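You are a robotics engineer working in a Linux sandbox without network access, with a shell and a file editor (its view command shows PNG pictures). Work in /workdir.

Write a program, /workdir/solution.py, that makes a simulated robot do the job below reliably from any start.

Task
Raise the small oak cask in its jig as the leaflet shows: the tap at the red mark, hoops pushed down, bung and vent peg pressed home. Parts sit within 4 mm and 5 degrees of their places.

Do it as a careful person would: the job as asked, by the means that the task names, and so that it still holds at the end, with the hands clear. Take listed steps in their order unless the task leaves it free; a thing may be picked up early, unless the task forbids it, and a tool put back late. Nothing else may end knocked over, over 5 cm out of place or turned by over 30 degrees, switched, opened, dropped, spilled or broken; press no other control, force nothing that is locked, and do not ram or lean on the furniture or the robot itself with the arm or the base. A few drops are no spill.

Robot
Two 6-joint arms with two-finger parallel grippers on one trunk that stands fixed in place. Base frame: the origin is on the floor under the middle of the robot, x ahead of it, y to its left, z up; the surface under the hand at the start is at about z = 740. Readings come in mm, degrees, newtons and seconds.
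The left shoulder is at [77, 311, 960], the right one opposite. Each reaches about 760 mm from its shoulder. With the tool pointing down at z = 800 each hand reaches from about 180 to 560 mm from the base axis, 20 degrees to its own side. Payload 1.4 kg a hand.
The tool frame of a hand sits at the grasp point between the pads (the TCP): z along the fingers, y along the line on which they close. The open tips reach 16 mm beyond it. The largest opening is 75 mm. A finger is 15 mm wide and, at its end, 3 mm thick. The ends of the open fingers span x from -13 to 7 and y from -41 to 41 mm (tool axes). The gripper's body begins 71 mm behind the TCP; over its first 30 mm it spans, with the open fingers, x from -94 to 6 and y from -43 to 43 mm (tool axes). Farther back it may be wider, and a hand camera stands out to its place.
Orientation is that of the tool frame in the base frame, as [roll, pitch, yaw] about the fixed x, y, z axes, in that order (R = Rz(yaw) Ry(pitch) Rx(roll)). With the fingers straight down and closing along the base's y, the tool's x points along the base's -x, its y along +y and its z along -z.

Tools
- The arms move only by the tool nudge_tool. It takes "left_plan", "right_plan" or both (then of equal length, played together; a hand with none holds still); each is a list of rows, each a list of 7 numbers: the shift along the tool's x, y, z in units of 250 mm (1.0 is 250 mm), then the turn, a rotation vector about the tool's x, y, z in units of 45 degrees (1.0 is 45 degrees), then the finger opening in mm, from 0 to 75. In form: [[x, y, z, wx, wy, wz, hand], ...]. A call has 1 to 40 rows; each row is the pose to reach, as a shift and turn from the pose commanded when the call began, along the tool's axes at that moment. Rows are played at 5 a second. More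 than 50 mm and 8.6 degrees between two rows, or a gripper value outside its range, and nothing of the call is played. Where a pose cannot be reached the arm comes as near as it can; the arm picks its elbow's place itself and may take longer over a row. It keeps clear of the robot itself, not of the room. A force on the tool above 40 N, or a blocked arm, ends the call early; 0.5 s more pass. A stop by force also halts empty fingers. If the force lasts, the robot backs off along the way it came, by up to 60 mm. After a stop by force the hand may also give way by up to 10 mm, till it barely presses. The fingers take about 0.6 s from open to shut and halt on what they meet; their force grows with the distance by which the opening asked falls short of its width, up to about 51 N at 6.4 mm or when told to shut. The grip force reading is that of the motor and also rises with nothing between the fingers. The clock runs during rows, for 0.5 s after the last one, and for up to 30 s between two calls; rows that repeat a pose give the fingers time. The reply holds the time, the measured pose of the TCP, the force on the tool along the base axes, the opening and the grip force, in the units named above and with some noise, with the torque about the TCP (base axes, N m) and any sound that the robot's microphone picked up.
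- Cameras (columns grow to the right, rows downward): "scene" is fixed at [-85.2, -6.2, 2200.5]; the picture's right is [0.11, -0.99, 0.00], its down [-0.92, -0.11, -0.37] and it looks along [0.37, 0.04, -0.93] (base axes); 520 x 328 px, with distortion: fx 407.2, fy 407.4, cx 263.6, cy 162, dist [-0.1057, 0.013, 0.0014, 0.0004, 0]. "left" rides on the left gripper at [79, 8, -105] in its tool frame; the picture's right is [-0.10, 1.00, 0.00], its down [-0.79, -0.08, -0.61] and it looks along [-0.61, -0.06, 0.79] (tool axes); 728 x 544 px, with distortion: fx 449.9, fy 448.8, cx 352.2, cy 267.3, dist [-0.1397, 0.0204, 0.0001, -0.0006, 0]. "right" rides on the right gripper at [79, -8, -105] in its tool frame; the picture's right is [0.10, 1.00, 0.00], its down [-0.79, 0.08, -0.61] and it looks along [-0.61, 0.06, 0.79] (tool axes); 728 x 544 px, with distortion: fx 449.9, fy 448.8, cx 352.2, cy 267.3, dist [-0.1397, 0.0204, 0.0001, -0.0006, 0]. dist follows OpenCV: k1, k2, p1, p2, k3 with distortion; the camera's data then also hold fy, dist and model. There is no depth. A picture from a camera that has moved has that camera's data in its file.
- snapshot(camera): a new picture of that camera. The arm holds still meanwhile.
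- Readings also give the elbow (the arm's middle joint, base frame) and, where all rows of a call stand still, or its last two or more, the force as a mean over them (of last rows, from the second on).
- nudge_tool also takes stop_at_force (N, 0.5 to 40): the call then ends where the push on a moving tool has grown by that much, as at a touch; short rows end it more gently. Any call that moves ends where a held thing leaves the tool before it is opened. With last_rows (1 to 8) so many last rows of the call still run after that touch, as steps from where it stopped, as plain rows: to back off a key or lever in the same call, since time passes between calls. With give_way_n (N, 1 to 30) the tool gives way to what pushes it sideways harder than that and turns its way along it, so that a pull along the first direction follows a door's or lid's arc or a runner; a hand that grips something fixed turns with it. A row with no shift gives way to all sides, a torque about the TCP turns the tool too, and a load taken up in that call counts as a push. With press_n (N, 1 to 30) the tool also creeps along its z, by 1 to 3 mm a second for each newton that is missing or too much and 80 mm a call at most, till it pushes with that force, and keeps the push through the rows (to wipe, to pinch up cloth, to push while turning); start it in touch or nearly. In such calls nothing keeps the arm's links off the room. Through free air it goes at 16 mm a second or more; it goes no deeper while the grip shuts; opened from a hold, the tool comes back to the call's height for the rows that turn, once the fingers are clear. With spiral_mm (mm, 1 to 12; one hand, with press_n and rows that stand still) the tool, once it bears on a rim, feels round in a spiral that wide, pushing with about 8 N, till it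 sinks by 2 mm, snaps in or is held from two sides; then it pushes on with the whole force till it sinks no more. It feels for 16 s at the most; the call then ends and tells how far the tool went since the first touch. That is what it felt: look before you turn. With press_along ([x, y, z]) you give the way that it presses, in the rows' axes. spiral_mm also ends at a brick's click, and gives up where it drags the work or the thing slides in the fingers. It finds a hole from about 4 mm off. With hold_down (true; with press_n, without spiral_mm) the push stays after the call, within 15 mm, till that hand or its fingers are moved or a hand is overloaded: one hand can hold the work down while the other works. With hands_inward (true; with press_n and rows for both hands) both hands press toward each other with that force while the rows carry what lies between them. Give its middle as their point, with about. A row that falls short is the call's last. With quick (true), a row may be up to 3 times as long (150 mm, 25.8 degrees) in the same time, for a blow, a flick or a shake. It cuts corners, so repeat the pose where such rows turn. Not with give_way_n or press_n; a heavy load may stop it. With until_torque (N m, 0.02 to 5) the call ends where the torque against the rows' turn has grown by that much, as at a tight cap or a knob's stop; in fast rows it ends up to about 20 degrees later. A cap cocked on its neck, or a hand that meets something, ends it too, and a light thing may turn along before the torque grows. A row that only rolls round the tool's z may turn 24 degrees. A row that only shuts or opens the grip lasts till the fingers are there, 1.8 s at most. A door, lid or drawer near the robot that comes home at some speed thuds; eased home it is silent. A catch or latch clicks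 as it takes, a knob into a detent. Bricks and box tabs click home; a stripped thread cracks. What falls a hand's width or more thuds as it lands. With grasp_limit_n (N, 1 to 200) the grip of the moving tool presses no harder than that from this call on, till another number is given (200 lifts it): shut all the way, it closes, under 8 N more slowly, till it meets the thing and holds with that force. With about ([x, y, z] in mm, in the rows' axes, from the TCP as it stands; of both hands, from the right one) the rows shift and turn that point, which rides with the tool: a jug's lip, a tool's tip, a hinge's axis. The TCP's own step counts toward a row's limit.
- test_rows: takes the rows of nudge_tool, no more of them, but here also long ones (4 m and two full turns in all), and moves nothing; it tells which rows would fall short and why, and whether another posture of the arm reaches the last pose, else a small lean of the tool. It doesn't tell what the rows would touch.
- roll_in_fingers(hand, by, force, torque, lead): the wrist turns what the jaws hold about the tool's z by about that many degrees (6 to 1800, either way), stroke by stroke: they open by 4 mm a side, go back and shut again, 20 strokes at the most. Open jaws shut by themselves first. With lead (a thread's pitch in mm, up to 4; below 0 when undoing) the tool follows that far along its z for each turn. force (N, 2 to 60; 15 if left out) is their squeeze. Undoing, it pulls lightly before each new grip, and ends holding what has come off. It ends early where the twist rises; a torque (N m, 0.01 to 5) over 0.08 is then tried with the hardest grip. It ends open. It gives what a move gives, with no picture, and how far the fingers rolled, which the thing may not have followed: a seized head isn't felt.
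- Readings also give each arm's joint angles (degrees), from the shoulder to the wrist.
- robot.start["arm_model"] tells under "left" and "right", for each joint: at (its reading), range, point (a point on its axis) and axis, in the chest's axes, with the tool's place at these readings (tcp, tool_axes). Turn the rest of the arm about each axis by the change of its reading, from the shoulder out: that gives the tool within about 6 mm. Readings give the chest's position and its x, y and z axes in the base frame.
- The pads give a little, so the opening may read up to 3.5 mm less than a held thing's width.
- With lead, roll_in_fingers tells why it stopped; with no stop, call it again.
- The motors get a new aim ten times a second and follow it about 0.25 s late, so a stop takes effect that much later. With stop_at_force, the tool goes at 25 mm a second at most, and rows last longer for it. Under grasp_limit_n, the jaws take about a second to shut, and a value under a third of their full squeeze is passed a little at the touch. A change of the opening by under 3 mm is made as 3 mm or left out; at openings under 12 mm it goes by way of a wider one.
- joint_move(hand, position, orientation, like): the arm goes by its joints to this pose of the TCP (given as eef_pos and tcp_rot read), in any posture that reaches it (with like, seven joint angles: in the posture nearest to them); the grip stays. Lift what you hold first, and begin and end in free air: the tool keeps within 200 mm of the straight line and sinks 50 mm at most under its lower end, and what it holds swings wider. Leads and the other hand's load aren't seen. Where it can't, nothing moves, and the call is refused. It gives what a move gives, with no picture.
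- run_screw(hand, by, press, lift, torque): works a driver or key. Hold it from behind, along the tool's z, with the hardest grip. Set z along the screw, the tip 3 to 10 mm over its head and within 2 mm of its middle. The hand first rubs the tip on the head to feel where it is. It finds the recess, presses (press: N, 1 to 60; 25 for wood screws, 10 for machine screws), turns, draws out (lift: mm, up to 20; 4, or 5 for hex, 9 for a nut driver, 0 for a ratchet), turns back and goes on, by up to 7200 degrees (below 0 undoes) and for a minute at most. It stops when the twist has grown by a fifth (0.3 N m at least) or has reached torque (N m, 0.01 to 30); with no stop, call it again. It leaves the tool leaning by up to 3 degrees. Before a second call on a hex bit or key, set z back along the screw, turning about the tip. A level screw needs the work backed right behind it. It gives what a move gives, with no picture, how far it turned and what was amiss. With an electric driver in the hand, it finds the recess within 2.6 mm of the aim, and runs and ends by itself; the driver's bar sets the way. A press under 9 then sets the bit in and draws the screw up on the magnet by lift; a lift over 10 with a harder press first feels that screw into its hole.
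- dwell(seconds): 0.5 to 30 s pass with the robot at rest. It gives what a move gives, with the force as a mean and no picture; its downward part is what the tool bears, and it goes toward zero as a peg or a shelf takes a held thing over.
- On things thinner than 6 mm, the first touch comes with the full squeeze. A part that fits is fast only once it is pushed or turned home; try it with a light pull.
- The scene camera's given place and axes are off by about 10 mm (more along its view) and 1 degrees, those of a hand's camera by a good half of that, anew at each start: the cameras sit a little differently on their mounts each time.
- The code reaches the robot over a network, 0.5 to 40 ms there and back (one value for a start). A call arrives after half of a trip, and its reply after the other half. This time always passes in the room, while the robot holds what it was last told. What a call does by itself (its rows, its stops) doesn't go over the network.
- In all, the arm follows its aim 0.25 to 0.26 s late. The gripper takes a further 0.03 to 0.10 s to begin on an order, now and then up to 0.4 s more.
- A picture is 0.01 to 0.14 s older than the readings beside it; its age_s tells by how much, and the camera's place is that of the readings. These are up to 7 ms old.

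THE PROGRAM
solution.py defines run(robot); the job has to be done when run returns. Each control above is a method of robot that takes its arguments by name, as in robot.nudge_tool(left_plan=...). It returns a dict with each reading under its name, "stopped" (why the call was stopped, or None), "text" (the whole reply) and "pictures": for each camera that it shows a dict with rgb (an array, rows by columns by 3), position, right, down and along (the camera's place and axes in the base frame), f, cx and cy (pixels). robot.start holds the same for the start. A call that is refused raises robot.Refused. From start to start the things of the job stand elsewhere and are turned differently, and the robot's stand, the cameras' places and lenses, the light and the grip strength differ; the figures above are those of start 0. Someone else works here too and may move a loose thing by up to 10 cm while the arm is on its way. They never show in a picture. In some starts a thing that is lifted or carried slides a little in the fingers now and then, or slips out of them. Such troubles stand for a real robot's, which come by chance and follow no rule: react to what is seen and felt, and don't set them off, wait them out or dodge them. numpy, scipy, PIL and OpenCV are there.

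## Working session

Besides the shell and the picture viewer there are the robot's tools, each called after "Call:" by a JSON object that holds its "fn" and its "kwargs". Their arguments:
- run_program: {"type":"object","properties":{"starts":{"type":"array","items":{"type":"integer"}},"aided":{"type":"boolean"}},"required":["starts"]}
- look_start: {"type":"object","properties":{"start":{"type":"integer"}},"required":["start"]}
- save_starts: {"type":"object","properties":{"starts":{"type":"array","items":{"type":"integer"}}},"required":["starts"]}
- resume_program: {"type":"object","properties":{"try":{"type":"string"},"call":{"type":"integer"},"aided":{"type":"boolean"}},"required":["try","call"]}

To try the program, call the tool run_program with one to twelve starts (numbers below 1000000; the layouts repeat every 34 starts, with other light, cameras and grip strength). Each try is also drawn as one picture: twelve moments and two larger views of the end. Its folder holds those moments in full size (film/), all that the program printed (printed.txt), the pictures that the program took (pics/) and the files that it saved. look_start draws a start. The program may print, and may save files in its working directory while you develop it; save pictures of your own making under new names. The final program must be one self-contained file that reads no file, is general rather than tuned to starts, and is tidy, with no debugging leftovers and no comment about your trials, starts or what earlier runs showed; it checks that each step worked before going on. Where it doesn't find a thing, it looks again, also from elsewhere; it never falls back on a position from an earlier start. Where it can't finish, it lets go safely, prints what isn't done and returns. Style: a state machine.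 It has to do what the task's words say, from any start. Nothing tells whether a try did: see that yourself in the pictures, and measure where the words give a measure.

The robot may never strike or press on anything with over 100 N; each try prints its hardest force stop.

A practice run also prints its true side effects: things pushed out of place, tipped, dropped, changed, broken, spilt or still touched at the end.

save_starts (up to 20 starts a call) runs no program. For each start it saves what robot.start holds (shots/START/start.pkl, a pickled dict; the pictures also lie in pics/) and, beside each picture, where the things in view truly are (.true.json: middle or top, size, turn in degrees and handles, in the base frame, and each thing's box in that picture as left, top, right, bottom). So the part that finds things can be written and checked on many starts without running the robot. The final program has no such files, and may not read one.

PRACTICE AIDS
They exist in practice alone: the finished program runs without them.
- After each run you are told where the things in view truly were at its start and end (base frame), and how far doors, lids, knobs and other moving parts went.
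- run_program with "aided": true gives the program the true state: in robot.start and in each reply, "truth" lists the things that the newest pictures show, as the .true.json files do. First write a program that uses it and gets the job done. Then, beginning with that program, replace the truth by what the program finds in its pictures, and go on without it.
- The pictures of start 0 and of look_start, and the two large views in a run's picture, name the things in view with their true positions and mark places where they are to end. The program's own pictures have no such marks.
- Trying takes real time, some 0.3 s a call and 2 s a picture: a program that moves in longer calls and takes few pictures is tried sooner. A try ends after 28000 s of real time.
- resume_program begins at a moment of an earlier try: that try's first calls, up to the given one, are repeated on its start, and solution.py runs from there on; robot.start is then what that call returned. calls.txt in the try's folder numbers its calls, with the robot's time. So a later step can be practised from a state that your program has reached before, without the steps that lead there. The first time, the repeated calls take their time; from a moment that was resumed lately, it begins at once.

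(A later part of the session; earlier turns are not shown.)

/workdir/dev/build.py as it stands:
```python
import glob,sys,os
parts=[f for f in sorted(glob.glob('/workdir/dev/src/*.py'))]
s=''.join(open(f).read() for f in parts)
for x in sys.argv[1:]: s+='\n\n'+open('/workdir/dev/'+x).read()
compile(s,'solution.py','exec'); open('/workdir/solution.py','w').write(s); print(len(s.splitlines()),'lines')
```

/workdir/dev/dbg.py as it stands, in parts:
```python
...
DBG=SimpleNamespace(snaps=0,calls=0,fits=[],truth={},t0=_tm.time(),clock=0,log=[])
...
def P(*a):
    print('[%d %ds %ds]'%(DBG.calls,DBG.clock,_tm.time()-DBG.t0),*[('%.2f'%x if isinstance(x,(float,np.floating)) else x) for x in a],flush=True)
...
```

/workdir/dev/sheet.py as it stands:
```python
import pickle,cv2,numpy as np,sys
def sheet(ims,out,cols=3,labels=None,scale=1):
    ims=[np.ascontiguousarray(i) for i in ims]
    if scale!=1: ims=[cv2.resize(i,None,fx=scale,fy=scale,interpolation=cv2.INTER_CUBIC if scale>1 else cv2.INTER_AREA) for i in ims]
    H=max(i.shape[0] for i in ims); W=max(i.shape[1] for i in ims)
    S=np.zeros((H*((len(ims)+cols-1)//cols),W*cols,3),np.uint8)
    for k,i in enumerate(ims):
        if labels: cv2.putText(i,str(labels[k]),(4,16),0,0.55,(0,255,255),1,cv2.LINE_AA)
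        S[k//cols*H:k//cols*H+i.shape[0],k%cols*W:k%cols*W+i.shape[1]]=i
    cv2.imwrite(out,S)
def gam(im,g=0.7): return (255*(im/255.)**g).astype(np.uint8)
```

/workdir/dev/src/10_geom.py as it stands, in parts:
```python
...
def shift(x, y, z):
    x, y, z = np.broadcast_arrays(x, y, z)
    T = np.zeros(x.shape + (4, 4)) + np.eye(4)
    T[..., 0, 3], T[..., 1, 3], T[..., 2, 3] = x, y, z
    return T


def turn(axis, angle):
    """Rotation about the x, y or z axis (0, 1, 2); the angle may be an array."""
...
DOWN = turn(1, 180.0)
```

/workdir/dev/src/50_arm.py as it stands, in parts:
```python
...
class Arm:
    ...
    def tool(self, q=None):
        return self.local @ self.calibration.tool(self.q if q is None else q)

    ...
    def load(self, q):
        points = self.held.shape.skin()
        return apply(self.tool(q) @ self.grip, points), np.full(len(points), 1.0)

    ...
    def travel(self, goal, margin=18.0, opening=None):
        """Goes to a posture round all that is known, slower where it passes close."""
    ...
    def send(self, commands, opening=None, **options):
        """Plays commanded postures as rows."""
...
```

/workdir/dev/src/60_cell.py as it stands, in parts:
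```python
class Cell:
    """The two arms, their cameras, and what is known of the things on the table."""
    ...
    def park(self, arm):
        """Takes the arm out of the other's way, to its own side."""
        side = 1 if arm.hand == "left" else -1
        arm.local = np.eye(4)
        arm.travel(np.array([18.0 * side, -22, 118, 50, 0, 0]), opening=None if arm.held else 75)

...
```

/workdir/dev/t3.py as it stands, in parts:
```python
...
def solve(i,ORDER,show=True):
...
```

Call:
{"fn": "run_program", "kwargs": {"starts": [0,1]}}

```text
start 0: the program ran to its end; ended at 231 s after 178 calls; force stops 0; side effects: none; picture: runs/014_start0/film.png
truly, at the start (base frame, mm): tap stave middle [304.0, -11.0, 821.0], turned -73.0 degrees; oak stave middle [332.0, -57.0, 821.0], turned -73.0 degrees; oak stave middle [347.0, -106.0, 821.0], turned -73.0 degrees; oak stave middle [361.0, -156.0, 821.0], turned -73.0 degrees; oak stave middle [376.0, -206.0, 821.0], turned -73.0 degrees; oak stave middle [452.0, 502.0, 821.0], turned -110.0 degrees; oak stave middle [434.0, 454.0, 821.0], turned -110.0 degrees; oak stave middle [417.0, 404.0, 821.0], turned -110.0 degrees; oak stave middle [398.0, 356.0, 821.0], turned -110.0 degrees; oak stave middle [379.0, 307.0, 821.0], turned -110.0 degrees; iron hoop middle [601.0, 271.0, 750.0], turned -75.0 degrees; iron hoop middle [625.0, 475.0, 750.0], turned -108.0 degrees; copper hoop middle [702.0, -276.0, 748.0], turned -114.0 degrees; cask bottom middle [641.0, 84.0, 751.0], turned -83.0 degrees; cask head middle [581.0, -72.0, 750.0], turned -94.0 degrees; rubber bung middle [505.0, -397.0, 761.0], turned -121.0 degrees
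truly, at the end (base frame, mm): tap stave middle [304.0, -11.0, 821.0], turned -73.0 degrees; oak stave middle [332.0, -57.0, 821.0], turned -73.0 degrees; oak stave middle [347.0, -106.0, 821.0], turned -73.0 degrees; oak stave middle [361.0, -156.0, 821.0], turned -73.0 degrees; oak stave middle [376.0, -206.0, 821.0], turned -73.0 degrees; oak stave middle [452.0, 502.0, 821.0], turned -110.0 degrees; oak stave middle [434.0, 454.0, 821.0], turned -110.0 degrees; oak stave middle [417.0, 404.0, 821.0], turned -110.0 degrees; oak stave middle [398.0, 356.0, 821.0], turned -110.0 degrees; oak stave middle [379.0, 307.0, 821.0], turned -110.0 degrees; iron hoop middle [601.0, 271.0, 750.0], turned -75.0 degrees; iron hoop middle [625.0, 475.0, 750.0], turned -108.0 degrees; copper hoop middle [702.0, -276.0, 748.0], turned -114.0 degrees; cask bottom middle [641.0, 84.0, 751.0], turned -83.0 degrees; cask head middle [581.0, -72.0, 750.0], turned -94.0 degrees; rubber bung middle [505.0, -397.0, 761.0], turned -121.0 degrees
[3 17s 11s] left [-25.2  35.7  51.5  67.6   2.    4.3] [ 0.  -0.7  1.2 -0.7 -0.1 -0. ]
[32 50s 37s] left [ 4.3 34.9 51.  84.1 -1.  -5.6] [ 0.1 -0.3  0.1 -0.9  0.3 -0. ]
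[61 83s 65s] left [-27.9  36.8  57.5  41.7 -12.6 -12.9] [-0.1  0.3 -0.3  0.  -0.2 -0.4]
[91 127s 99s] right [25.2 35.7 51.5 67.6 -2.  -4.3] [ 0.1 -0.2  0.4 -0.3 -0.1  0.3]
[120 160s 125s] right [-4.3 34.9 51.  84.   1.   5.6] [ 0.1 -0.6  0.2  0.  -0.  -0.4]
[149 194s 151s] right [27.9 36.8 57.5 41.7 12.6 12.9] [-0.1 -0.1  0.1  0.1 -0.2 -0.2]

start 1: the program ran to its end; ended at 226 s after 178 calls; force stops 0; side effects: none; picture: runs/014_start1/film.png
truly, at the start (base frame, mm): tap stave middle [343.0, -121.0, 821.0], turned -69.0 degrees; oak stave middle [375.0, -165.0, 821.0], turned -69.0 degrees; oak stave middle [394.0, -213.0, 821.0], turned -69.0 degrees; oak stave middle [413.0, -262.0, 821.0], turned -69.0 degrees; oak stave middle [432.0, -310.0, 821.0], turned -69.0 degrees; oak stave middle [453.0, 448.0, 821.0], turned -94.0 degrees; oak stave middle [449.0, 397.0, 821.0], turned -94.0 degrees; oak stave middle [447.0, 345.0, 821.0], turned -94.0 degrees; oak stave middle [441.0, 293.0, 821.0], turned -94.0 degrees; oak stave middle [438.0, 241.0, 821.0], turned -94.0 degrees; iron hoop middle [588.0, 255.0, 750.0], turned -91.0 degrees; iron hoop middle [714.0, 426.0, 750.0], turned -113.0 degrees; copper hoop middle [682.0, -282.0, 748.0], turned -118.0 degrees; cask bottom middle [657.0, 61.0, 751.0], turned -71.0 degrees; cask head middle [658.0, -85.0, 750.0], turned -96.0 degrees; rubber bung middle [487.0, -424.0, 761.0], turned -72.0 degrees
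truly, at the end (base frame, mm): tap stave middle [343.0, -121.0, 821.0], turned -69.0 degrees; oak stave middle [375.0, -165.0, 821.0], turned -69.0 degrees; oak stave middle [394.0, -213.0, 821.0], turned -69.0 degrees; oak stave middle [413.0, -262.0, 821.0], turned -69.0 degrees; oak stave middle [432.0, -310.0, 821.0], turned -69.0 degrees; oak stave middle [453.0, 448.0, 821.0], turned -94.0 degrees; oak stave middle [449.0, 397.0, 821.0], turned -94.0 degrees; oak stave middle [447.0, 345.0, 821.0], turned -94.0 degrees; oak stave middle [441.0, 293.0, 821.0], turned -94.0 degrees; oak stave middle [438.0, 241.0, 821.0], turned -94.0 degrees; iron hoop middle [588.0, 255.0, 750.0], turned -91.0 degrees; iron hoop middle [714.0, 426.0, 750.0], turned -113.0 degrees; copper hoop middle [682.0, -282.0, 748.0], turned -118.0 degrees; cask bottom middle [657.0, 61.0, 751.0], turned -71.0 degrees; cask head middle [658.0, -85.0, 750.0], turned -96.0 degrees; rubber bung middle [487.0, -424.0, 761.0], turned -72.0 degrees
[3 16s 11s] left [-25.2  35.8  51.4  67.7   2.    4.3] [ 0.1  0.  -0.   0.3 -0.2 -0.1]
[32 48s 35s] left [ 4.3 35.  50.9 84.1 -1.  -5.6] [ 0.   0.1  0.5 -0.3  0.   0. ]
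[61 82s 65s] left [-27.9  36.8  57.4  41.8 -12.6 -12.9] [ 0.   0.1 -0.2  0.6 -0.  -0.1]
[91 124s 97s] right [25.2 35.7 51.4 67.7 -2.  -4.3] [ 0.1 -0.3  0.8 -0.4  0.2  0.2]
[120 156s 122s] right [-4.3 34.9 50.9 84.1  1.   5.6] [ 0.1  0.4  0.4  0.1 -0.1  0.1]
[149 189s 148s] right [27.9 36.8 57.4 41.8 12.6 12.9] [-0.2 -0.1  0.9 -0.6 -0.1 -0. ]
```

```bash
cd /workdir/dev; cat > f1.py <<'EOF'
from core import *
for run in sys.argv[1:2]:
    L=pickle.load(open(f'/workdir/runs/{run}/fits.pkl','rb'))[1]
    for j in map(int,sys.argv[2:]):
        print('joint',j)
        for h,tag,q0,c0,C,q1,F,t in L[2:48]:
            print(h[0],tag[:2],'dc %6.2f dq %6.2f lag0 %5.2f lag1 %5.2f'%(C[-1][j]-c0[j],q1[j]-q0[j],c0[j]-q0[j],C[-1][j]-q1[j]),' others dq',q1-q0)
EOF
python f1.py 014_start0 1 3
```

```text
joint 1
l tr dc  59.14 dq  57.14 lag0 -0.64 lag1  1.35  others dq [-43.17  57.14 -65.02  16.45   1.59   3.94]
l sm dc   0.84 dq   1.32 lag0  1.35 lag1  0.88  others dq [-1.35  1.32 -0.35 -0.38 -0.2   0.98]
l wa dc   0.00 dq   0.01 lag0  0.88 lag1  0.86  others dq [-0.03  0.01 -0.04  0.02 -0.11 -0.03]
l sm dc  -2.74 dq  -0.20 lag0  0.86 lag1 -1.68  others dq [ 0.12 -0.2  -0.74  1.66  0.13 -1.32]
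l sm dc   3.82 dq   0.53 lag0 -1.68 lag1  1.61  others dq [ 1.14  0.53  0.7  -0.52 -1.12  0.34]
l sm dc  -3.94 dq  -1.28 lag0  1.61 lag1 -1.05  others dq [ 0.1  -1.28 -1.35 -0.39 -0.15 -0.46]
l sm dc   0.00 dq  -0.28 lag0 -1.05 lag1 -0.77  others dq [ 0.08 -0.28 -0.12  0.12  0.49  0.33]
l wa dc   0.00 dq  -0.01 lag0 -0.77 lag1 -0.76  others dq [ 0.01 -0.01 -0.01  0.02  0.01  0.01]
l sm dc   0.00 dq  -0.06 lag0 -0.76 lag1 -0.70  others dq [ 0.11 -0.06 -0.24  0.56  0.73  0.11]
l sm dc   2.54 dq   0.75 lag0 -0.70 lag1  1.09  others dq [ 0.92  0.75  0.5   0.97  0.13 -0.81]
l sm dc  -3.39 dq  -1.19 lag0  1.09 lag1 -1.10  others dq [-0.3  -1.19  1.19 -0.63 -0.35  0.44]
l sm dc   2.87 dq   0.25 lag0 -1.10 lag1  1.53  others dq [-1.12  0.25  0.86  0.37  1.11  0.3 ]
l wa dc   0.00 dq   0.26 lag0  1.53 lag1  1.26  others dq [-0.01  0.26 -0.05  0.09 -0.03  0.  ]
l sm dc   0.00 dq   0.19 lag0  1.26 lag1  1.07  others dq [ 0.01  0.19  0.52  0.21 -1.09 -1.26]
l sm dc  -3.37 dq  -0.88 lag0  1.07 lag1 -1.41  others dq [-0.02 -0.88 -0.51  0.56  1.3  -0.13]
l sm dc   0.09 dq  -0.36 lag0 -1.41 lag1 -0.96  others dq [ 0.47 -0.36 -0.29 -0.17 -0.61  0.78]
l sm dc   0.00 dq  -0.13 lag0 -0.96 lag1 -0.83  others dq [ 0.3  -0.13 -0.05  0.22 -1.08  0.28]
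l wa dc   0.00 dq  -0.01 lag0 -0.83 lag1 -0.82  others dq [ 0.01 -0.01  0.04 -0.03  0.    0.01]
l sm dc   0.00 dq   0.06 lag0 -0.82 lag1 -0.87  others dq [-0.01  0.06 -0.18 -0.1  -0.25  0.08]
l sm dc   2.29 dq   0.21 lag0 -0.87 lag1  1.20  others dq [ 0.72  0.21 -0.1  -0.31 -0.08  0.01]
l sm dc   1.29 dq   1.50 lag0  1.20 lag1  1.00  others dq [-1.11  1.5   0.37 -0.27 -0.04  0.22]
l sm dc  -3.35 dq  -1.26 lag0  1.00 lag1 -1.10  others dq [-0.78 -1.26  0.12  0.31 -0.29  0.09]
l wa dc   0.00 dq   0.00 lag0 -1.10 lag1 -1.10  others dq [ 0.    0.   -0.07  0.07  0.    0.  ]
l sm dc   0.00 dq  -0.17 lag0 -1.10 lag1 -0.94  others dq [-1.36 -0.17  0.22 -1.07 -0.07  0.1 ]
l sm dc   2.70 dq   0.56 lag0 -0.94 lag1  1.20  others dq [ 0.22  0.56 -0.39 -0.09  1.06 -0.07]
l sm dc   1.18 dq   1.01 lag0  1.20 lag1  1.37  others dq [ 0.46  1.01 -0.3   0.02  0.33 -0.01]
l sm dc  -2.80 dq  -0.37 lag0  1.37 lag1 -1.06  others dq [ 1.26 -0.37  0.15  1.71 -0.27 -0.08]
l wa dc   0.00 dq  -0.18 lag0 -1.06 lag1 -0.87  others dq [-0.   -0.18  0.18 -0.   -0.06  0.09]
l sm dc  -0.32 dq  -0.21 lag0 -0.87 lag1 -0.98  others dq [ 0.29 -0.21 -1.75  0.02  1.24 -0.98]
l tr dc  -0.29 dq  -0.51 lag0 -0.98 lag1 -0.76  others dq [29.48 -0.51  0.07 13.25 -3.41 -9.  ]
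l sm dc  -0.82 dq  -0.57 lag0 -0.76 lag1 -1.01  others dq [-0.26 -0.57  1.38 -0.74  0.33  0.62]
l wa dc   0.00 dq   0.01 lag0 -1.01 lag1 -1.02  others dq [ 0.04  0.01 -0.06  0.05  0.01  0.04]
l sm dc   3.49 dq   1.62 lag0 -1.02 lag1  0.84  others dq [-0.34  1.62 -0.49 -0.17 -0.71  0.04]
l sm dc   0.00 dq   0.32 lag0  0.84 lag1  0.52  others dq [-0.19  0.32 -1.31  0.33 -0.46  0.02]
l sm dc   0.70 dq   0.82 lag0  0.52 lag1  0.40  others dq [ 0.29  0.82 -0.43  0.81 -1.02 -0.13]
l sm dc  -2.00 dq  -0.09 lag0  0.40 lag1 -1.51  others dq [ 0.14 -0.09 -0.08  0.2  -0.46  0.23]
l wa dc   0.00 dq   0.00 lag0 -1.51 lag1 -1.51  others dq [ 0.01  0.   -0.03  0.02  0.    0.01]
l sm dc   0.00 dq  -0.17 lag0 -1.51 lag1 -1.34  others dq [-1.03 -0.17  0.18  0.78  0.16 -0.04]
l sm dc   2.51 dq   0.12 lag0 -1.34 lag1  1.05  others dq [ 1.08  0.12  0.03 -1.34 -0.01 -0.6 ]
l sm dc   0.00 dq   0.27 lag0  1.05 lag1  0.79  others dq [ 0.11  0.27 -0.76 -0.08  0.63  0.42]
l sm dc  -2.16 dq  -0.02 lag0  0.79 lag1 -1.36  others dq [-0.69 -0.02  0.06  0.8  -0.57  0.29]
l wa dc   0.00 dq  -0.01 lag0 -1.36 lag1 -1.35  others dq [-0.02 -0.01  0.01 -0.01  0.01  0.08]
l sm dc  -0.08 dq  -0.36 lag0 -1.35 lag1 -1.07  others dq [-1.32 -0.36  0.35 -0.26  1.01 -0.41]
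l sm dc   0.00 dq  -0.30 lag0 -1.07 lag1 -0.77  others dq [ 0.01 -0.3   0.62  0.07  0.07  0.2 ]
l sm dc  -1.65 dq  -1.31 lag0 -0.77 lag1 -1.11  others dq [ 0.3  -1.31 -0.27  0.08 -0.01  0.12]
l sm dc   0.00 dq  -0.20 lag0 -1.11 lag1 -0.91  others dq [-0.25 -0.2   0.26 -0.04 -1.15 -0.74]
joint 3
l tr dc  18.63 dq  16.45 lag0 -0.97 lag1  1.21  others dq [-43.17  57.14 -65.02  16.45   1.59   3.94]
l sm dc  -2.08 dq  -0.38 lag0  1.21 lag1 -0.48  others dq [-1.35  1.32 -0.35 -0.38 -0.2   0.98]
l wa dc   0.00 dq   0.02 lag0 -0.48 lag1 -0.50  others dq [-0.03  0.01 -0.04  0.02 -0.11 -0.03]
l sm dc   2.52 dq   1.66 lag0 -0.50 lag1  0.36  others dq [ 0.12 -0.2  -0.74  1.66  0.13 -1.32]
l sm dc  -1.09 dq  -0.52 lag0  0.36 lag1 -0.21  others dq [ 1.14  0.53  0.7  -0.52 -1.12  0.34]
l sm dc  -0.61 dq  -0.39 lag0 -0.21 lag1 -0.43  others dq [ 0.1  -1.28 -1.35 -0.39 -0.15 -0.46]
l sm dc   1.34 dq   0.12 lag0 -0.43 lag1  0.79  others dq [ 0.08 -0.28 -0.12  0.12  0.49  0.33]
l wa dc   0.00 dq   0.02 lag0  0.79 lag1  0.77  others dq [ 0.01 -0.01 -0.01  0.02  0.01  0.01]
l sm dc   0.00 dq   0.56 lag0  0.77 lag1  0.22  others dq [ 0.11 -0.06 -0.24  0.56  0.73  0.11]
l sm dc   1.68 dq   0.97 lag0  0.22 lag1  0.93  others dq [ 0.92  0.75  0.5   0.97  0.13 -0.81]
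l sm dc  -1.49 dq  -0.63 lag0  0.93 lag1  0.06  others dq [-0.3  -1.19  1.19 -0.63 -0.35  0.44]
l sm dc   0.89 dq   0.37 lag0  0.06 lag1  0.58  others dq [-1.12  0.25  0.86  0.37  1.11  0.3 ]
l wa dc   0.00 dq   0.09 lag0  0.58 lag1  0.49  others dq [-0.01  0.26 -0.05  0.09 -0.03  0.  ]
l sm dc   0.39 dq   0.21 lag0  0.49 lag1  0.67  others dq [ 0.01  0.19  0.52  0.21 -1.09 -1.26]
l sm dc   0.12 dq   0.56 lag0  0.67 lag1  0.24  others dq [-0.02 -0.88 -0.51  0.56  1.3  -0.13]
l sm dc  -0.86 dq  -0.17 lag0  0.24 lag1 -0.45  others dq [ 0.47 -0.36 -0.29 -0.17 -0.61  0.78]
l sm dc   1.17 dq   0.22 lag0 -0.45 lag1  0.50  others dq [ 0.3  -0.13 -0.05  0.22 -1.08  0.28]
l wa dc   0.00 dq  -0.03 lag0  0.50 lag1  0.53  others dq [ 0.01 -0.01  0.04 -0.03  0.    0.01]
l sm dc  -0.99 dq  -0.10 lag0  0.53 lag1 -0.36  others dq [-0.01  0.06 -0.18 -0.1  -0.25  0.08]
l sm dc  -0.31 dq  -0.31 lag0 -0.36 lag1 -0.36  others dq [ 0.72  0.21 -0.1  -0.31 -0.08  0.01]
l sm dc   0.00 dq  -0.27 lag0 -0.36 lag1 -0.09  others dq [-1.11  1.5   0.37 -0.27 -0.04  0.22]
l sm dc   0.79 dq   0.31 lag0 -0.09 lag1  0.39  others dq [-0.78 -1.26  0.12  0.31 -0.29  0.09]
l wa dc   0.00 dq   0.07 lag0  0.39 lag1  0.32  others dq [ 0.    0.   -0.07  0.07  0.    0.  ]
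l sm dc  -1.89 dq  -1.07 lag0  0.32 lag1 -0.50  others dq [-1.36 -0.17  0.22 -1.07 -0.07  0.1 ]
l sm dc   0.00 dq  -0.09 lag0 -0.50 lag1 -0.42  others dq [ 0.22  0.56 -0.39 -0.09  1.06 -0.07]
l sm dc   1.00 dq   0.02 lag0 -0.42 lag1  0.56  others dq [ 0.46  1.01 -0.3   0.02  0.33 -0.01]
l sm dc   1.17 dq   1.71 lag0  0.56 lag1  0.02  others dq [ 1.26 -0.37  0.15  1.71 -0.27 -0.08]
l wa dc   0.00 dq  -0.00 lag0  0.02 lag1  0.03  others dq [-0.   -0.18  0.18 -0.   -0.06  0.09]
l sm dc  -0.76 dq   0.02 lag0  0.03 lag1 -0.75  others dq [ 0.29 -0.21 -1.75  0.02  1.24 -0.98]
l tr dc  15.23 dq  13.25 lag0 -0.75 lag1  1.23  others dq [29.48 -0.51  0.07 13.25 -3.41 -9.  ]
l sm dc  -2.11 dq  -0.74 lag0  1.23 lag1 -0.14  others dq [-0.26 -0.57  1.38 -0.74  0.33  0.62]
l wa dc   0.00 dq   0.05 lag0 -0.14 lag1 -0.19  others dq [ 0.04  0.01 -0.06  0.05  0.01  0.04]
l sm dc  -0.34 dq  -0.17 lag0 -0.19 lag1 -0.36  others dq [-0.34  1.62 -0.49 -0.17 -0.71  0.04]
l sm dc   1.22 dq   0.33 lag0 -0.36 lag1  0.54  others dq [-0.19  0.32 -1.31  0.33 -0.46  0.02]
l sm dc   0.73 dq   0.81 lag0  0.54 lag1  0.46  others dq [ 0.29  0.82 -0.43  0.81 -1.02 -0.13]
l sm dc   0.00 dq   0.20 lag0  0.46 lag1  0.26  others dq [ 0.14 -0.09 -0.08  0.2  -0.46  0.23]
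l wa dc   0.00 dq   0.02 lag0  0.26 lag1  0.24  others dq [ 0.01  0.   -0.03  0.02  0.    0.01]
l sm dc   0.94 dq   0.78 lag0  0.24 lag1  0.39  others dq [-1.03 -0.17  0.18  0.78  0.16 -0.04]
l sm dc  -2.00 dq  -1.34 lag0  0.39 lag1 -0.28  others dq [ 1.08  0.12  0.03 -1.34 -0.01 -0.6 ]
l sm dc   0.00 dq  -0.08 lag0 -0.28 lag1 -0.20  others dq [ 0.11  0.27 -0.76 -0.08  0.63  0.42]
l sm dc   1.29 dq   0.80 lag0 -0.20 lag1  0.29  others dq [-0.69 -0.02  0.06  0.8  -0.57  0.29]
l wa dc   0.00 dq  -0.01 lag0  0.29 lag1  0.30  others dq [-0.02 -0.01  0.01 -0.01  0.01  0.08]
l sm dc  -0.96 dq  -0.26 lag0  0.30 lag1 -0.40  others dq [-1.32 -0.36  0.35 -0.26  1.01 -0.41]
l sm dc   0.94 dq   0.07 lag0 -0.40 lag1  0.48  others dq [ 0.01 -0.3   0.62  0.07  0.07  0.2 ]
l sm dc   0.03 dq   0.08 lag0  0.48 lag1  0.44  others dq [ 0.3  -1.31 -0.27  0.08 -0.01  0.12]
l sm dc   0.00 dq  -0.04 lag0  0.44 lag1  0.48  others dq [-0.25 -0.2   0.26 -0.04 -1.15 -0.74]
```

```bash
cd /workdir; grep -E "RELEASED|SLOT" runs/012_start1/printed.txt | cut -c1-230; cat dev/f1.py >/dev/null; python - <<'EOF'
import pickle,numpy as np
np.set_printoptions(precision=2,suppress=True,linewidth=200)
for run in ('014_start0','014_start1'):
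    L=pickle.load(open(f'/workdir/runs/{run}/fits.pkl','rb'))[1]
    for hand in ('left','right'):
        R=[(C[-1]-q1,q1-q0,C[-1]-c0) for h,tag,q0,c0,C,q1,F,t in L if h==hand and tag=='small']
        lag,dq,dc=map(np.array,zip(*R))
        for j in range(6):
            up=lag[(dq[:,j]>0.6)&(dc[:,j]>0),j]; dn=lag[(dq[:,j]<-0.6)&(dc[:,j]<0),j]
            print(run,hand,j,'big up %.2f±%.2f dn %.2f±%.2f'%(up.mean(),up.std(),dn.mean(),dn.std()),'max',lag[:,j].max().round(2),lag[:,j].min().round(2))
EOF
```

```text
[126 218s 197s] SLOT 0 rack 1 stave 0 right [ 57.6   3.8 148.8 110.4 110.4 -29.6] 2.02
[171 286s 297s] RELEASED [ 0.9  2.6  0.8 -0.2  1.6  1.5] {'name': 'tap stave', 'centre': [413.0, 86.0, 830.0], 'size': [43.0, 44.0, 150.0], 'yaw': -88.0, 'tilt': 2, 'foot_top_z': [754.0, 905.0]}
[171 286s 297s] SLOT 4 rack 1 stave 3 right [  57.6   -6.6  148.2 -104.1  104.1   37.9] 2.32
[216 355s 407s] RELEASED [-1.9 -0.6 -0.   0.3  0.5 -1.1] {'name': 'oak stave', 'centre': [541.0, 51.0, 830.0], 'size': [43.0, 17.0, 150.0], 'yaw': 54.0, 'tilt': 2, 'foot_top_z': [755.0, 905.0]}
[216 355s 407s] SLOT 6 rack 2 stave 0 left [ 57.6   2.1 149.  116.4 116.4 -20.5] 1.21
[260 425s 526s] RELEASED [ 1.9  4.7  1.   0.6 -0.5  2.5] {'name': 'oak stave', 'centre': [539.0, 130.0, 830.0], 'size': [43.0, 17.0, 150.0], 'yaw': 127.0, 'tilt': 1, 'foot_top_z': [755.0, 905.0]}
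[260 425s 526s] SLOT 3 rack 2 stave 4 left [  57.6   -2.9  149.  -113.4  113.4   25.1] 1.78
[306 499s 658s] RELEASED [ 0.7 -4.5  1.1 -0.4  0.4 -1.1] {'name': 'oak stave', 'centre': [505.0, 30.0, 830.0], 'size': [43.0, 17.0, 150.0], 'yaw': 16.0, 'tilt': 1, 'foot_top_z': [755.0, 905.0]}
[306 499s 658s] SLOT 7 rack 2 stave 1 left [ 57.6   2.1 149.  116.4 116.4 -20.5] 1.44
[351 556s 777s] RELEASED [-0.   3.7  1.4  0.4  0.1 -0.5] {'name': 'oak stave', 'centre': [506.0, 150.0, 830.0], 'size': [43.0, 17.0, 150.0], 'yaw': 164.0, 'tilt': 0, 'foot_top_z': [755.0, 905.0]}
014_start0 left 0 big up 0.21±0.13 dn -0.20±0.11 max 0.52 -0.43
014_start0 left 1 big up 0.87±0.24 dn -1.17±0.19 max 1.61 -1.78
014_start0 left 2 big up 0.02±0.39 dn -0.35±0.27 max 0.71 -1.08
014_start0 left 3 big up 0.37±0.25 dn -0.30±0.25 max 0.93 -0.89
014_start0 left 4 big up 0.38±0.13 dn -0.49±0.13 max 0.62 -0.73
014_start0 left 5 big up 0.21±0.15 dn -0.28±0.11 max 0.51 -0.56
014_start0 right 0 big up 0.15±0.06 dn -0.36±0.15 max 0.33 -0.61
014_start0 right 1 big up 0.86±0.28 dn -1.20±0.30 max 1.27 -1.74
014_start0 right 2 big up 0.08±0.35 dn -0.42±0.37 max 0.83 -1.2
014_start0 right 3 big up 0.51±0.31 dn -0.23±0.36 max 1.09 -0.8
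014_start0 right 4 big up 0.27±0.13 dn -0.44±0.12 max 0.62 -0.8
014_start0 right 5 big up 0.24±0.09 dn -0.44±0.13 max 0.51 -0.73
014_start1 left 0 big up 0.30±0.13 dn -0.29±0.08 max 0.5 -0.43
014_start1 left 1 big up 0.76±0.37 dn -1.16±0.24 max 1.59 -1.47
014_start1 left 2 big up 0.24±0.43 dn -0.46±0.33 max 1.0 -1.58
014_start1 left 3 big up 0.27±0.28 dn -0.20±0.31 max 0.89 -0.71
014_start1 left 4 big up 0.47±0.10 dn -0.50±0.11 max 0.81 -0.8
014_start1 left 5 big up 0.36±0.11 dn -0.44±0.13 max 0.59 -0.69
014_start1 right 0 big up 0.30±0.10 dn -0.27±0.15 max 0.46 -0.47
014_start1 right 1 big up 0.69±0.20 dn -1.38±0.29 max 1.05 -2.03
014_start1 right 2 big up 0.28±0.35 dn -0.26±0.27 max 1.25 -1.01
014_start1 right 3 big up 0.15±0.19 dn -0.53±0.33 max 0.72 -1.12
014_start1 right 4 big up 0.43±0.07 dn -0.40±0.19 max 0.63 -0.72
014_start1 right 5 big up 0.33±0.12 dn -0.41±0.15 max 0.51 -0.68
```

View /workdir/runs/012_start1/film.png

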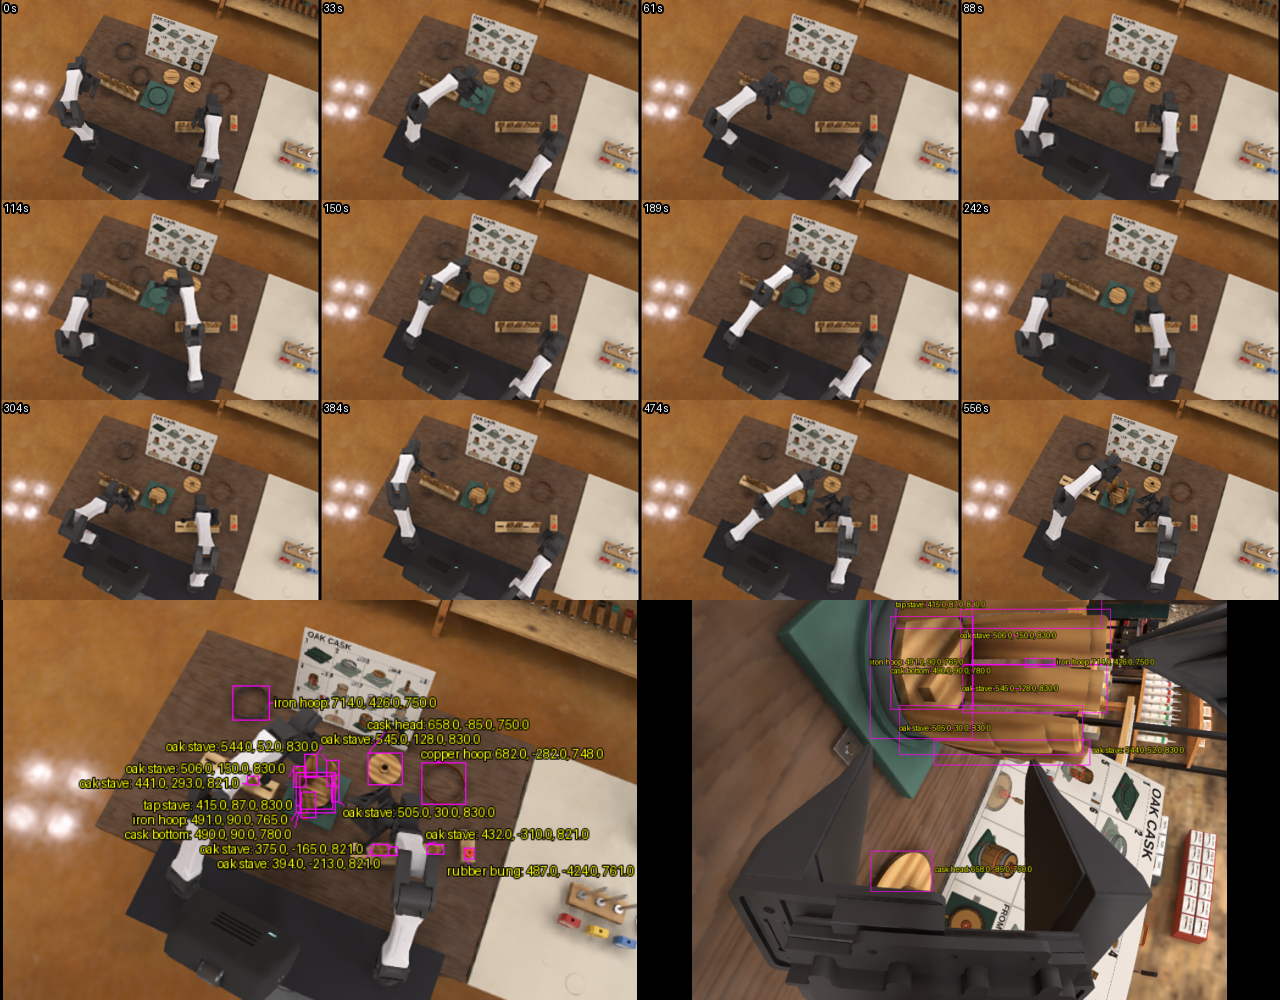

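```bash
cd /workdir/dev; cat > exp5.py <<'EOF'
F=np.array([0.27,1.1,0.5,0.42,0.47,0.35])
SEQ={'a':np.linspace(2.0,0.6,10),'b':np.linspace(3.0,0.6,10),'c':np.linspace(2.2,0.8,6),'d':np.linspace(1.6,0.8,16),'e':np.linspace(2.4,0.6,16)}
@guarded
def run(robot):
    cell=Cell(robot); rng=np.random.default_rng(int(abs(robot.start['left_eef_pos'][0])*10))
    for arm in sorted(cell.arms.values(),key=lambda a:-a.tool()[2,3]): cell.park(arm)
    for arm,side in ((cell.arms['left'],1),):
        for x,y,lean,yaw in ((500,90,25,-30),(570,60,45,-10)):
            T=shift(x,y*side,950)@turn(2,yaw*side)@turn(1,-lean)@turn(2,180)@DOWN@turn(2,180)
            q,room=arm.solve(T); arm.travel(q)
            for name,seq in SEQ.items():
              for pat in ((1,1,1,1,1,1),(1,1,-1,1,1,1)):
                E=[]
                for k in range(6):
                    a=q+rng.normal(size=6)*0.5; q0=arm.q.copy()
                    s=seq*(-1)**np.arange(len(seq))
                    arm.send(list(a+s[:,None]*F*pat)+[a]); E.append(a-arm.q); DBG.log.append((name,pat,q0,a,arm.q.copy()))
                P(name,pat,np.round(np.mean(E,0),2).tolist(),'sd',np.round(np.std(E,0,ddof=1),2).tolist())
            for k in range(1,8):
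                s=np.linspace(2,2,k)*(-1)**np.arange(k)
                if k>4: arm.send(list(q+s[:,None]*F)+[q]); P('const',k,np.round(q-arm.q,2).tolist())
        cell.park(arm)
EOF
python build.py dbg.py exp5.py
```

```text
1600 lines
```

Call:
{"fn": "run_program", "kwargs": {"starts": [0,1]}}

```text
start 0: the program ran to its end; ended at 464 s after 131 calls; force stops 0; side effects: none; picture: runs/015_start0/film.png
truly, at the start (base frame, mm): tap stave middle [304.0, -11.0, 821.0], turned -73.0 degrees; oak stave middle [332.0, -57.0, 821.0], turned -73.0 degrees; oak stave middle [347.0, -106.0, 821.0], turned -73.0 degrees; oak stave middle [361.0, -156.0, 821.0], turned -73.0 degrees; oak stave middle [376.0, -206.0, 821.0], turned -73.0 degrees; oak stave middle [452.0, 502.0, 821.0], turned -110.0 degrees; oak stave middle [434.0, 454.0, 821.0], turned -110.0 degrees; oak stave middle [417.0, 404.0, 821.0], turned -110.0 degrees; oak stave middle [398.0, 356.0, 821.0], turned -110.0 degrees; oak stave middle [379.0, 307.0, 821.0], turned -110.0 degrees; iron hoop middle [601.0, 271.0, 750.0], turned -75.0 degrees; iron hoop middle [625.0, 475.0, 750.0], turned -108.0 degrees; copper hoop middle [702.0, -276.0, 748.0], turned -114.0 degrees; cask bottom middle [641.0, 84.0, 751.0], turned -83.0 degrees; cask head middle [581.0, -72.0, 750.0], turned -94.0 degrees; rubber bung middle [505.0, -397.0, 761.0], turned -121.0 degrees
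truly, at the end (base frame, mm): tap stave middle [304.0, -11.0, 821.0], turned -73.0 degrees; oak stave middle [332.0, -57.0, 821.0], turned -73.0 degrees; oak stave middle [347.0, -106.0, 821.0], turned -73.0 degrees; oak stave middle [361.0, -156.0, 821.0], turned -73.0 degrees; oak stave middle [376.0, -206.0, 821.0], turned -73.0 degrees; oak stave middle [452.0, 502.0, 821.0], turned -110.0 degrees; oak stave middle [434.0, 454.0, 821.0], turned -110.0 degrees; oak stave middle [417.0, 404.0, 821.0], turned -110.0 degrees; oak stave middle [398.0, 356.0, 821.0], turned -110.0 degrees; oak stave middle [379.0, 307.0, 821.0], turned -110.0 degrees; iron hoop middle [601.0, 271.0, 750.0], turned -75.0 degrees; iron hoop middle [625.0, 475.0, 750.0], turned -108.0 degrees; copper hoop middle [702.0, -276.0, 748.0], turned -114.0 degrees; cask bottom middle [641.0, 84.0, 751.0], turned -83.0 degrees; cask head middle [581.0, -72.0, 750.0], turned -94.0 degrees; rubber bung middle [505.0, -397.0, 761.0], turned -121.0 degrees
0.02] sd [0.14, 0.09, 0.35, 0.16, 0.13, 0.08]
[21 75s 53s] b (1, 1, 1, 1, 1, 1) [0.09, 0.01, -0.55, 0.12, -0.04, 0.04] sd [0.09, 0.24, 0.63, 0.41, 0.09, 0.12]
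[27 91s 66s] b (1, 1, -1, 1, 1, 1) [0.05, -0.0, -0.32, 0.11, -0.06, -0.01] sd [0.05, 0.14, 0.25, 0.18, 0.05, 0.12]
[33 106s 75s] c (1, 1, 1, 1, 1, 1) [0.05, 0.03, -0.2, -0.03, -0.05, 0.05] sd [0.08, 0.26, 0.73, 0.37, 0.12, 0.11]
[39 117s 84s] c (1, 1, -1, 1, 1, 1) [0.01, -0.05, -0.39, 0.03, -0.05, -0.05] sd [0.15, 0.14, 0.29, 0.21, 0.11, 0.11]
[45 141s 101s] d (1, 1, 1, 1, 1, 1) [-0.0, -0.11, -0.05, -0.08, -0.04, -0.01] sd [0.09, 0.13, 0.38, 0.14, 0.09, 0.08]
[51 165s 118s] d (1, 1, -1, 1, 1, 1) [0.01, -0.06, -0.29, 0.05, -0.04, -0.02] sd [0.05, 0.2, 0.41, 0.34, 0.1, 0.1]
[57 196s 140s] e (1, 1, 1, 1, 1, 1) [0.03, -0.09, -0.18, 0.1, -0.07, -0.01] sd [0.1, 0.17, 0.21, 0.19, 0.1, 0.12]
[63 220s 157s] e (1, 1, -1, 1, 1, 1) [0.04, -0.03, -0.17, -0.06, -0.0, -0.0] sd [0.07, 0.16, 0.4, 0.21, 0.1, 0.12]
[64 222s 160s] const 5 [0.07, -0.04, -0.46, 0.25, -0.12, 0.16]
[65 225s 162s] const 6 [0.07, 0.09, 0.04, -0.15, 0.06, 0.16]
[66 229s 164s] const 7 [0.21, -0.3, -0.6, -0.06, -0.24, -0.02]
[73 253s 182s] a (1, 1, 1, 1, 1, 1) [0.05, 0.07, -0.4, 0.05, 0.02, 0.02] sd [0.08, 0.12, 0.4, 0.34, 0.11, 0.06]
[79 269s 194s] a (1, 1, -1, 1, 1, 1) [0.08, -0.16, -0.14, -0.0, -0.03, 0.06] sd [0.08, 0.08, 0.2, 0.14, 0.06, 0.03]
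[85 295s 213s] b (1, 1, 1, 1, 1, 1) [0.03, -0.0, -0.17, -0.13, -0.03, 0.06] sd [0.05, 0.28, 0.6, 0.39, 0.16, 0.09]
[91 313s 226s] b (1, 1, -1, 1, 1, 1) [0.0, -0.22, -0.12, 0.0, -0.07, 0.02] sd [0.03, 0.28, 0.45, 0.3, 0.11, 0.09]
[97 328s 236s] c (1, 1, 1, 1, 1, 1) [0.11, -0.2, -0.18, 0.2, -0.02, 0.05] sd [0.13, 0.13, 0.42, 0.28, 0.13, 0.03]
[103 340s 244s] c (1, 1, -1, 1, 1, 1) [-0.03, -0.13, -0.28, 0.2, -0.12, 0.04] sd [0.08, 0.22, 0.23, 0.22, 0.13, 0.11]
[109 367s 263s] d (1, 1, 1, 1, 1, 1) [0.09, -0.07, -0.04, -0.01, -0.03, 0.07] sd [0.07, 0.12, 0.27, 0.25, 0.11, 0.09]
[115 391s 280s] d (1, 1, -1, 1, 1, 1) [0.07, -0.14, -0.19, -0.0, -0.0, 0.04] sd [0.04, 0.09, 0.18, 0.22, 0.05, 0.08]
[121 424s 302s] e (1, 1, 1, 1, 1, 1) [0.04, -0.06, -0.24, 0.07, -0.03, 0.09] sd [0.07, 0.23, 0.49, 0.27, 0.09, 0.06]
[127 448s 318s] e (1, 1, -1, 1, 1, 1) [0.03, 0.09, -0.5, 0.17, -0.04, 0.08] sd [0.08, 0.2, 0.23, 0.21, 0.09, 0.08]
[128 450s 320s] const 5 [0.01, 0.03, -0.63, -0.24, -0.35, 0.17]
[129 453s 322s] const 6 [0.08, 0.09, 0.25, 0.13, 0.32, 0.14]
[130 457s 324s] const 7 [-0.06, -0.19, -0.2, -0.04, -0.35, -0.1]

start 1: the program ran to its end; ended at 461 s after 131 calls; force stops 0; side effects: none; picture: runs/015_start1/film.png
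truly, at the start (base frame, mm): tap stave middle [343.0, -121.0, 821.0], turned -69.0 degrees; oak stave middle [375.0, -165.0, 821.0], turned -69.0 degrees; oak stave middle [394.0, -213.0, 821.0], turned -69.0 degrees; oak stave middle [413.0, -262.0, 821.0], turned -69.0 degrees; oak stave middle [432.0, -310.0, 821.0], turned -69.0 degrees; oak stave middle [453.0, 448.0, 821.0], turned -94.0 degrees; oak stave middle [449.0, 397.0, 821.0], turned -94.0 degrees; oak stave middle [447.0, 345.0, 821.0], turned -94.0 degrees; oak stave middle [441.0, 293.0, 821.0], turned -94.0 degrees; oak stave middle [438.0, 241.0, 821.0], turned -94.0 degrees; iron hoop middle [588.0, 255.0, 750.0], turned -91.0 degrees; iron hoop middle [714.0, 426.0, 750.0], turned -113.0 degrees; copper hoop middle [682.0, -282.0, 748.0], turned -118.0 degrees; cask bottom middle [657.0, 61.0, 751.0], turned -71.0 degrees; cask head middle [658.0, -85.0, 750.0], turned -96.0 degrees; rubber bung middle [487.0, -424.0, 761.0], turned -72.0 degrees
truly, at the end (base frame, mm): tap stave middle [343.0, -121.0, 821.0], turned -69.0 degrees; oak stave middle [375.0, -165.0, 821.0], turned -69.0 degrees; oak stave middle [394.0, -213.0, 821.0], turned -69.0 degrees; oak stave middle [413.0, -262.0, 821.0], turned -69.0 degrees; oak stave middle [432.0, -310.0, 821.0], turned -69.0 degrees; oak stave middle [453.0, 448.0, 821.0], turned -94.0 degrees; oak stave middle [449.0, 397.0, 821.0], turned -94.0 degrees; oak stave middle [447.0, 345.0, 821.0], turned -94.0 degrees; oak stave middle [441.0, 293.0, 821.0], turned -94.0 degrees; oak stave middle [438.0, 241.0, 821.0], turned -94.0 degrees; iron hoop middle [588.0, 255.0, 750.0], turned -91.0 degrees; iron hoop middle [714.0, 426.0, 750.0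], turned -113.0 degrees; copper hoop middle [682.0, -282.0, 748.0], turned -118.0 degrees; cask bottom middle [657.0, 61.0, 751.0], turned -71.0 degrees; cask head middle [658.0, -85.0, 750.0], turned -96.0 degrees; rubber bung middle [487.0, -424.0, 761.0], turned -72.0 degrees
.04, 0.04] sd [0.11, 0.13, 0.29, 0.27, 0.09, 0.11]
[21 74s 54s] b (1, 1, 1, 1, 1, 1) [0.01, 0.01, -0.43, 0.15, -0.09, 0.01] sd [0.06, 0.18, 0.33, 0.25, 0.08, 0.12]
[27 90s 66s] b (1, 1, -1, 1, 1, 1) [0.04, 0.05, -0.49, 0.16, -0.06, -0.0] sd [0.04, 0.19, 0.23, 0.18, 0.1, 0.08]
[33 105s 76s] c (1, 1, 1, 1, 1, 1) [-0.08, 0.1, -0.48, 0.16, -0.13, 0.02] sd [0.11, 0.27, 0.24, 0.18, 0.11, 0.12]
[39 116s 85s] c (1, 1, -1, 1, 1, 1) [0.07, -0.09, -0.38, 0.13, -0.07, 0.07] sd [0.14, 0.13, 0.17, 0.16, 0.07, 0.09]
[45 140s 102s] d (1, 1, 1, 1, 1, 1) [-0.01, -0.02, -0.36, 0.22, -0.07, -0.03] sd [0.11, 0.21, 0.11, 0.23, 0.09, 0.16]
[51 163s 120s] d (1, 1, -1, 1, 1, 1) [0.07, 0.04, -0.65, 0.28, -0.05, 0.0] sd [0.13, 0.08, 0.33, 0.2, 0.13, 0.1]
[57 194s 141s] e (1, 1, 1, 1, 1, 1) [0.08, 0.17, -0.44, 0.15, -0.07, 0.01] sd [0.08, 0.31, 0.32, 0.31, 0.12, 0.09]
[63 218s 159s] e (1, 1, -1, 1, 1, 1) [0.03, 0.04, -0.56, 0.21, -0.06, 0.0] sd [0.1, 0.1, 0.21, 0.21, 0.06, 0.08]
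[64 220s 162s] const 5 [-0.08, -0.15, -0.27, -0.25, -0.4, -0.09]
[65 223s 164s] const 6 [0.19, 0.66, -0.11, 0.03, 0.27, 0.29]
[66 226s 167s] const 7 [0.07, -0.32, -0.63, -0.09, -0.11, 0.04]
[73 251s 185s] a (1, 1, 1, 1, 1, 1) [0.09, -0.01, -0.67, 0.24, -0.0, 0.05] sd [0.06, 0.26, 0.43, 0.23, 0.07, 0.08]
[79 267s 197s] a (1, 1, -1, 1, 1, 1) [0.02, -0.07, -0.4, 0.07, -0.1, -0.05] sd [0.07, 0.1, 0.18, 0.17, 0.1, 0.08]
[85 293s 217s] b (1, 1, 1, 1, 1, 1) [0.08, 0.07, -0.5, 0.09, -0.05, 0.09] sd [0.08, 0.29, 0.37, 0.25, 0.12, 0.08]
[91 310s 229s] b (1, 1, -1, 1, 1, 1) [0.08, -0.06, -0.35, 0.03, -0.03, 0.01] sd [0.15, 0.14, 0.24, 0.2, 0.11, 0.09]
[97 326s 240s] c (1, 1, 1, 1, 1, 1) [0.05, 0.1, -0.45, 0.05, -0.01, 0.05] sd [0.09, 0.14, 0.42, 0.23, 0.16, 0.09]
[103 337s 248s] c (1, 1, -1, 1, 1, 1) [-0.01, -0.09, -0.48, 0.22, -0.07, 0.02] sd [0.08, 0.19, 0.36, 0.25, 0.16, 0.1]
[109 364s 268s] d (1, 1, 1, 1, 1, 1) [0.07, 0.07, -0.38, 0.3, -0.0, 0.01] sd [0.09, 0.17, 0.37, 0.14, 0.11, 0.12]
[115 388s 284s] d (1, 1, -1, 1, 1, 1) [-0.04, 0.06, -0.69, 0.27, -0.14, 0.02] sd [0.06, 0.17, 0.24, 0.19, 0.18, 0.12]
[121 422s 307s] e (1, 1, 1, 1, 1, 1) [0.02, 0.11, -0.49, 0.02, 0.02, 0.08] sd [0.07, 0.12, 0.43, 0.36, 0.12, 0.09]
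[127 446s 324s] e (1, 1, -1, 1, 1, 1) [0.02, 0.16, -0.56, 0.06, -0.13, -0.08] sd [0.08, 0.16, 0.15, 0.15, 0.07, 0.1]
[128 448s 326s] const 5 [0.01, 0.07, -0.51, -0.26, -0.05, 0.0]
[129 451s 328s] const 6 [-0.01, 0.08, -0.43, 0.22, 0.18, 0.08]
[130 454s 330s] const 7 [0.12, 0.17, -0.6, 0.16, -0.15, -0.09]
```

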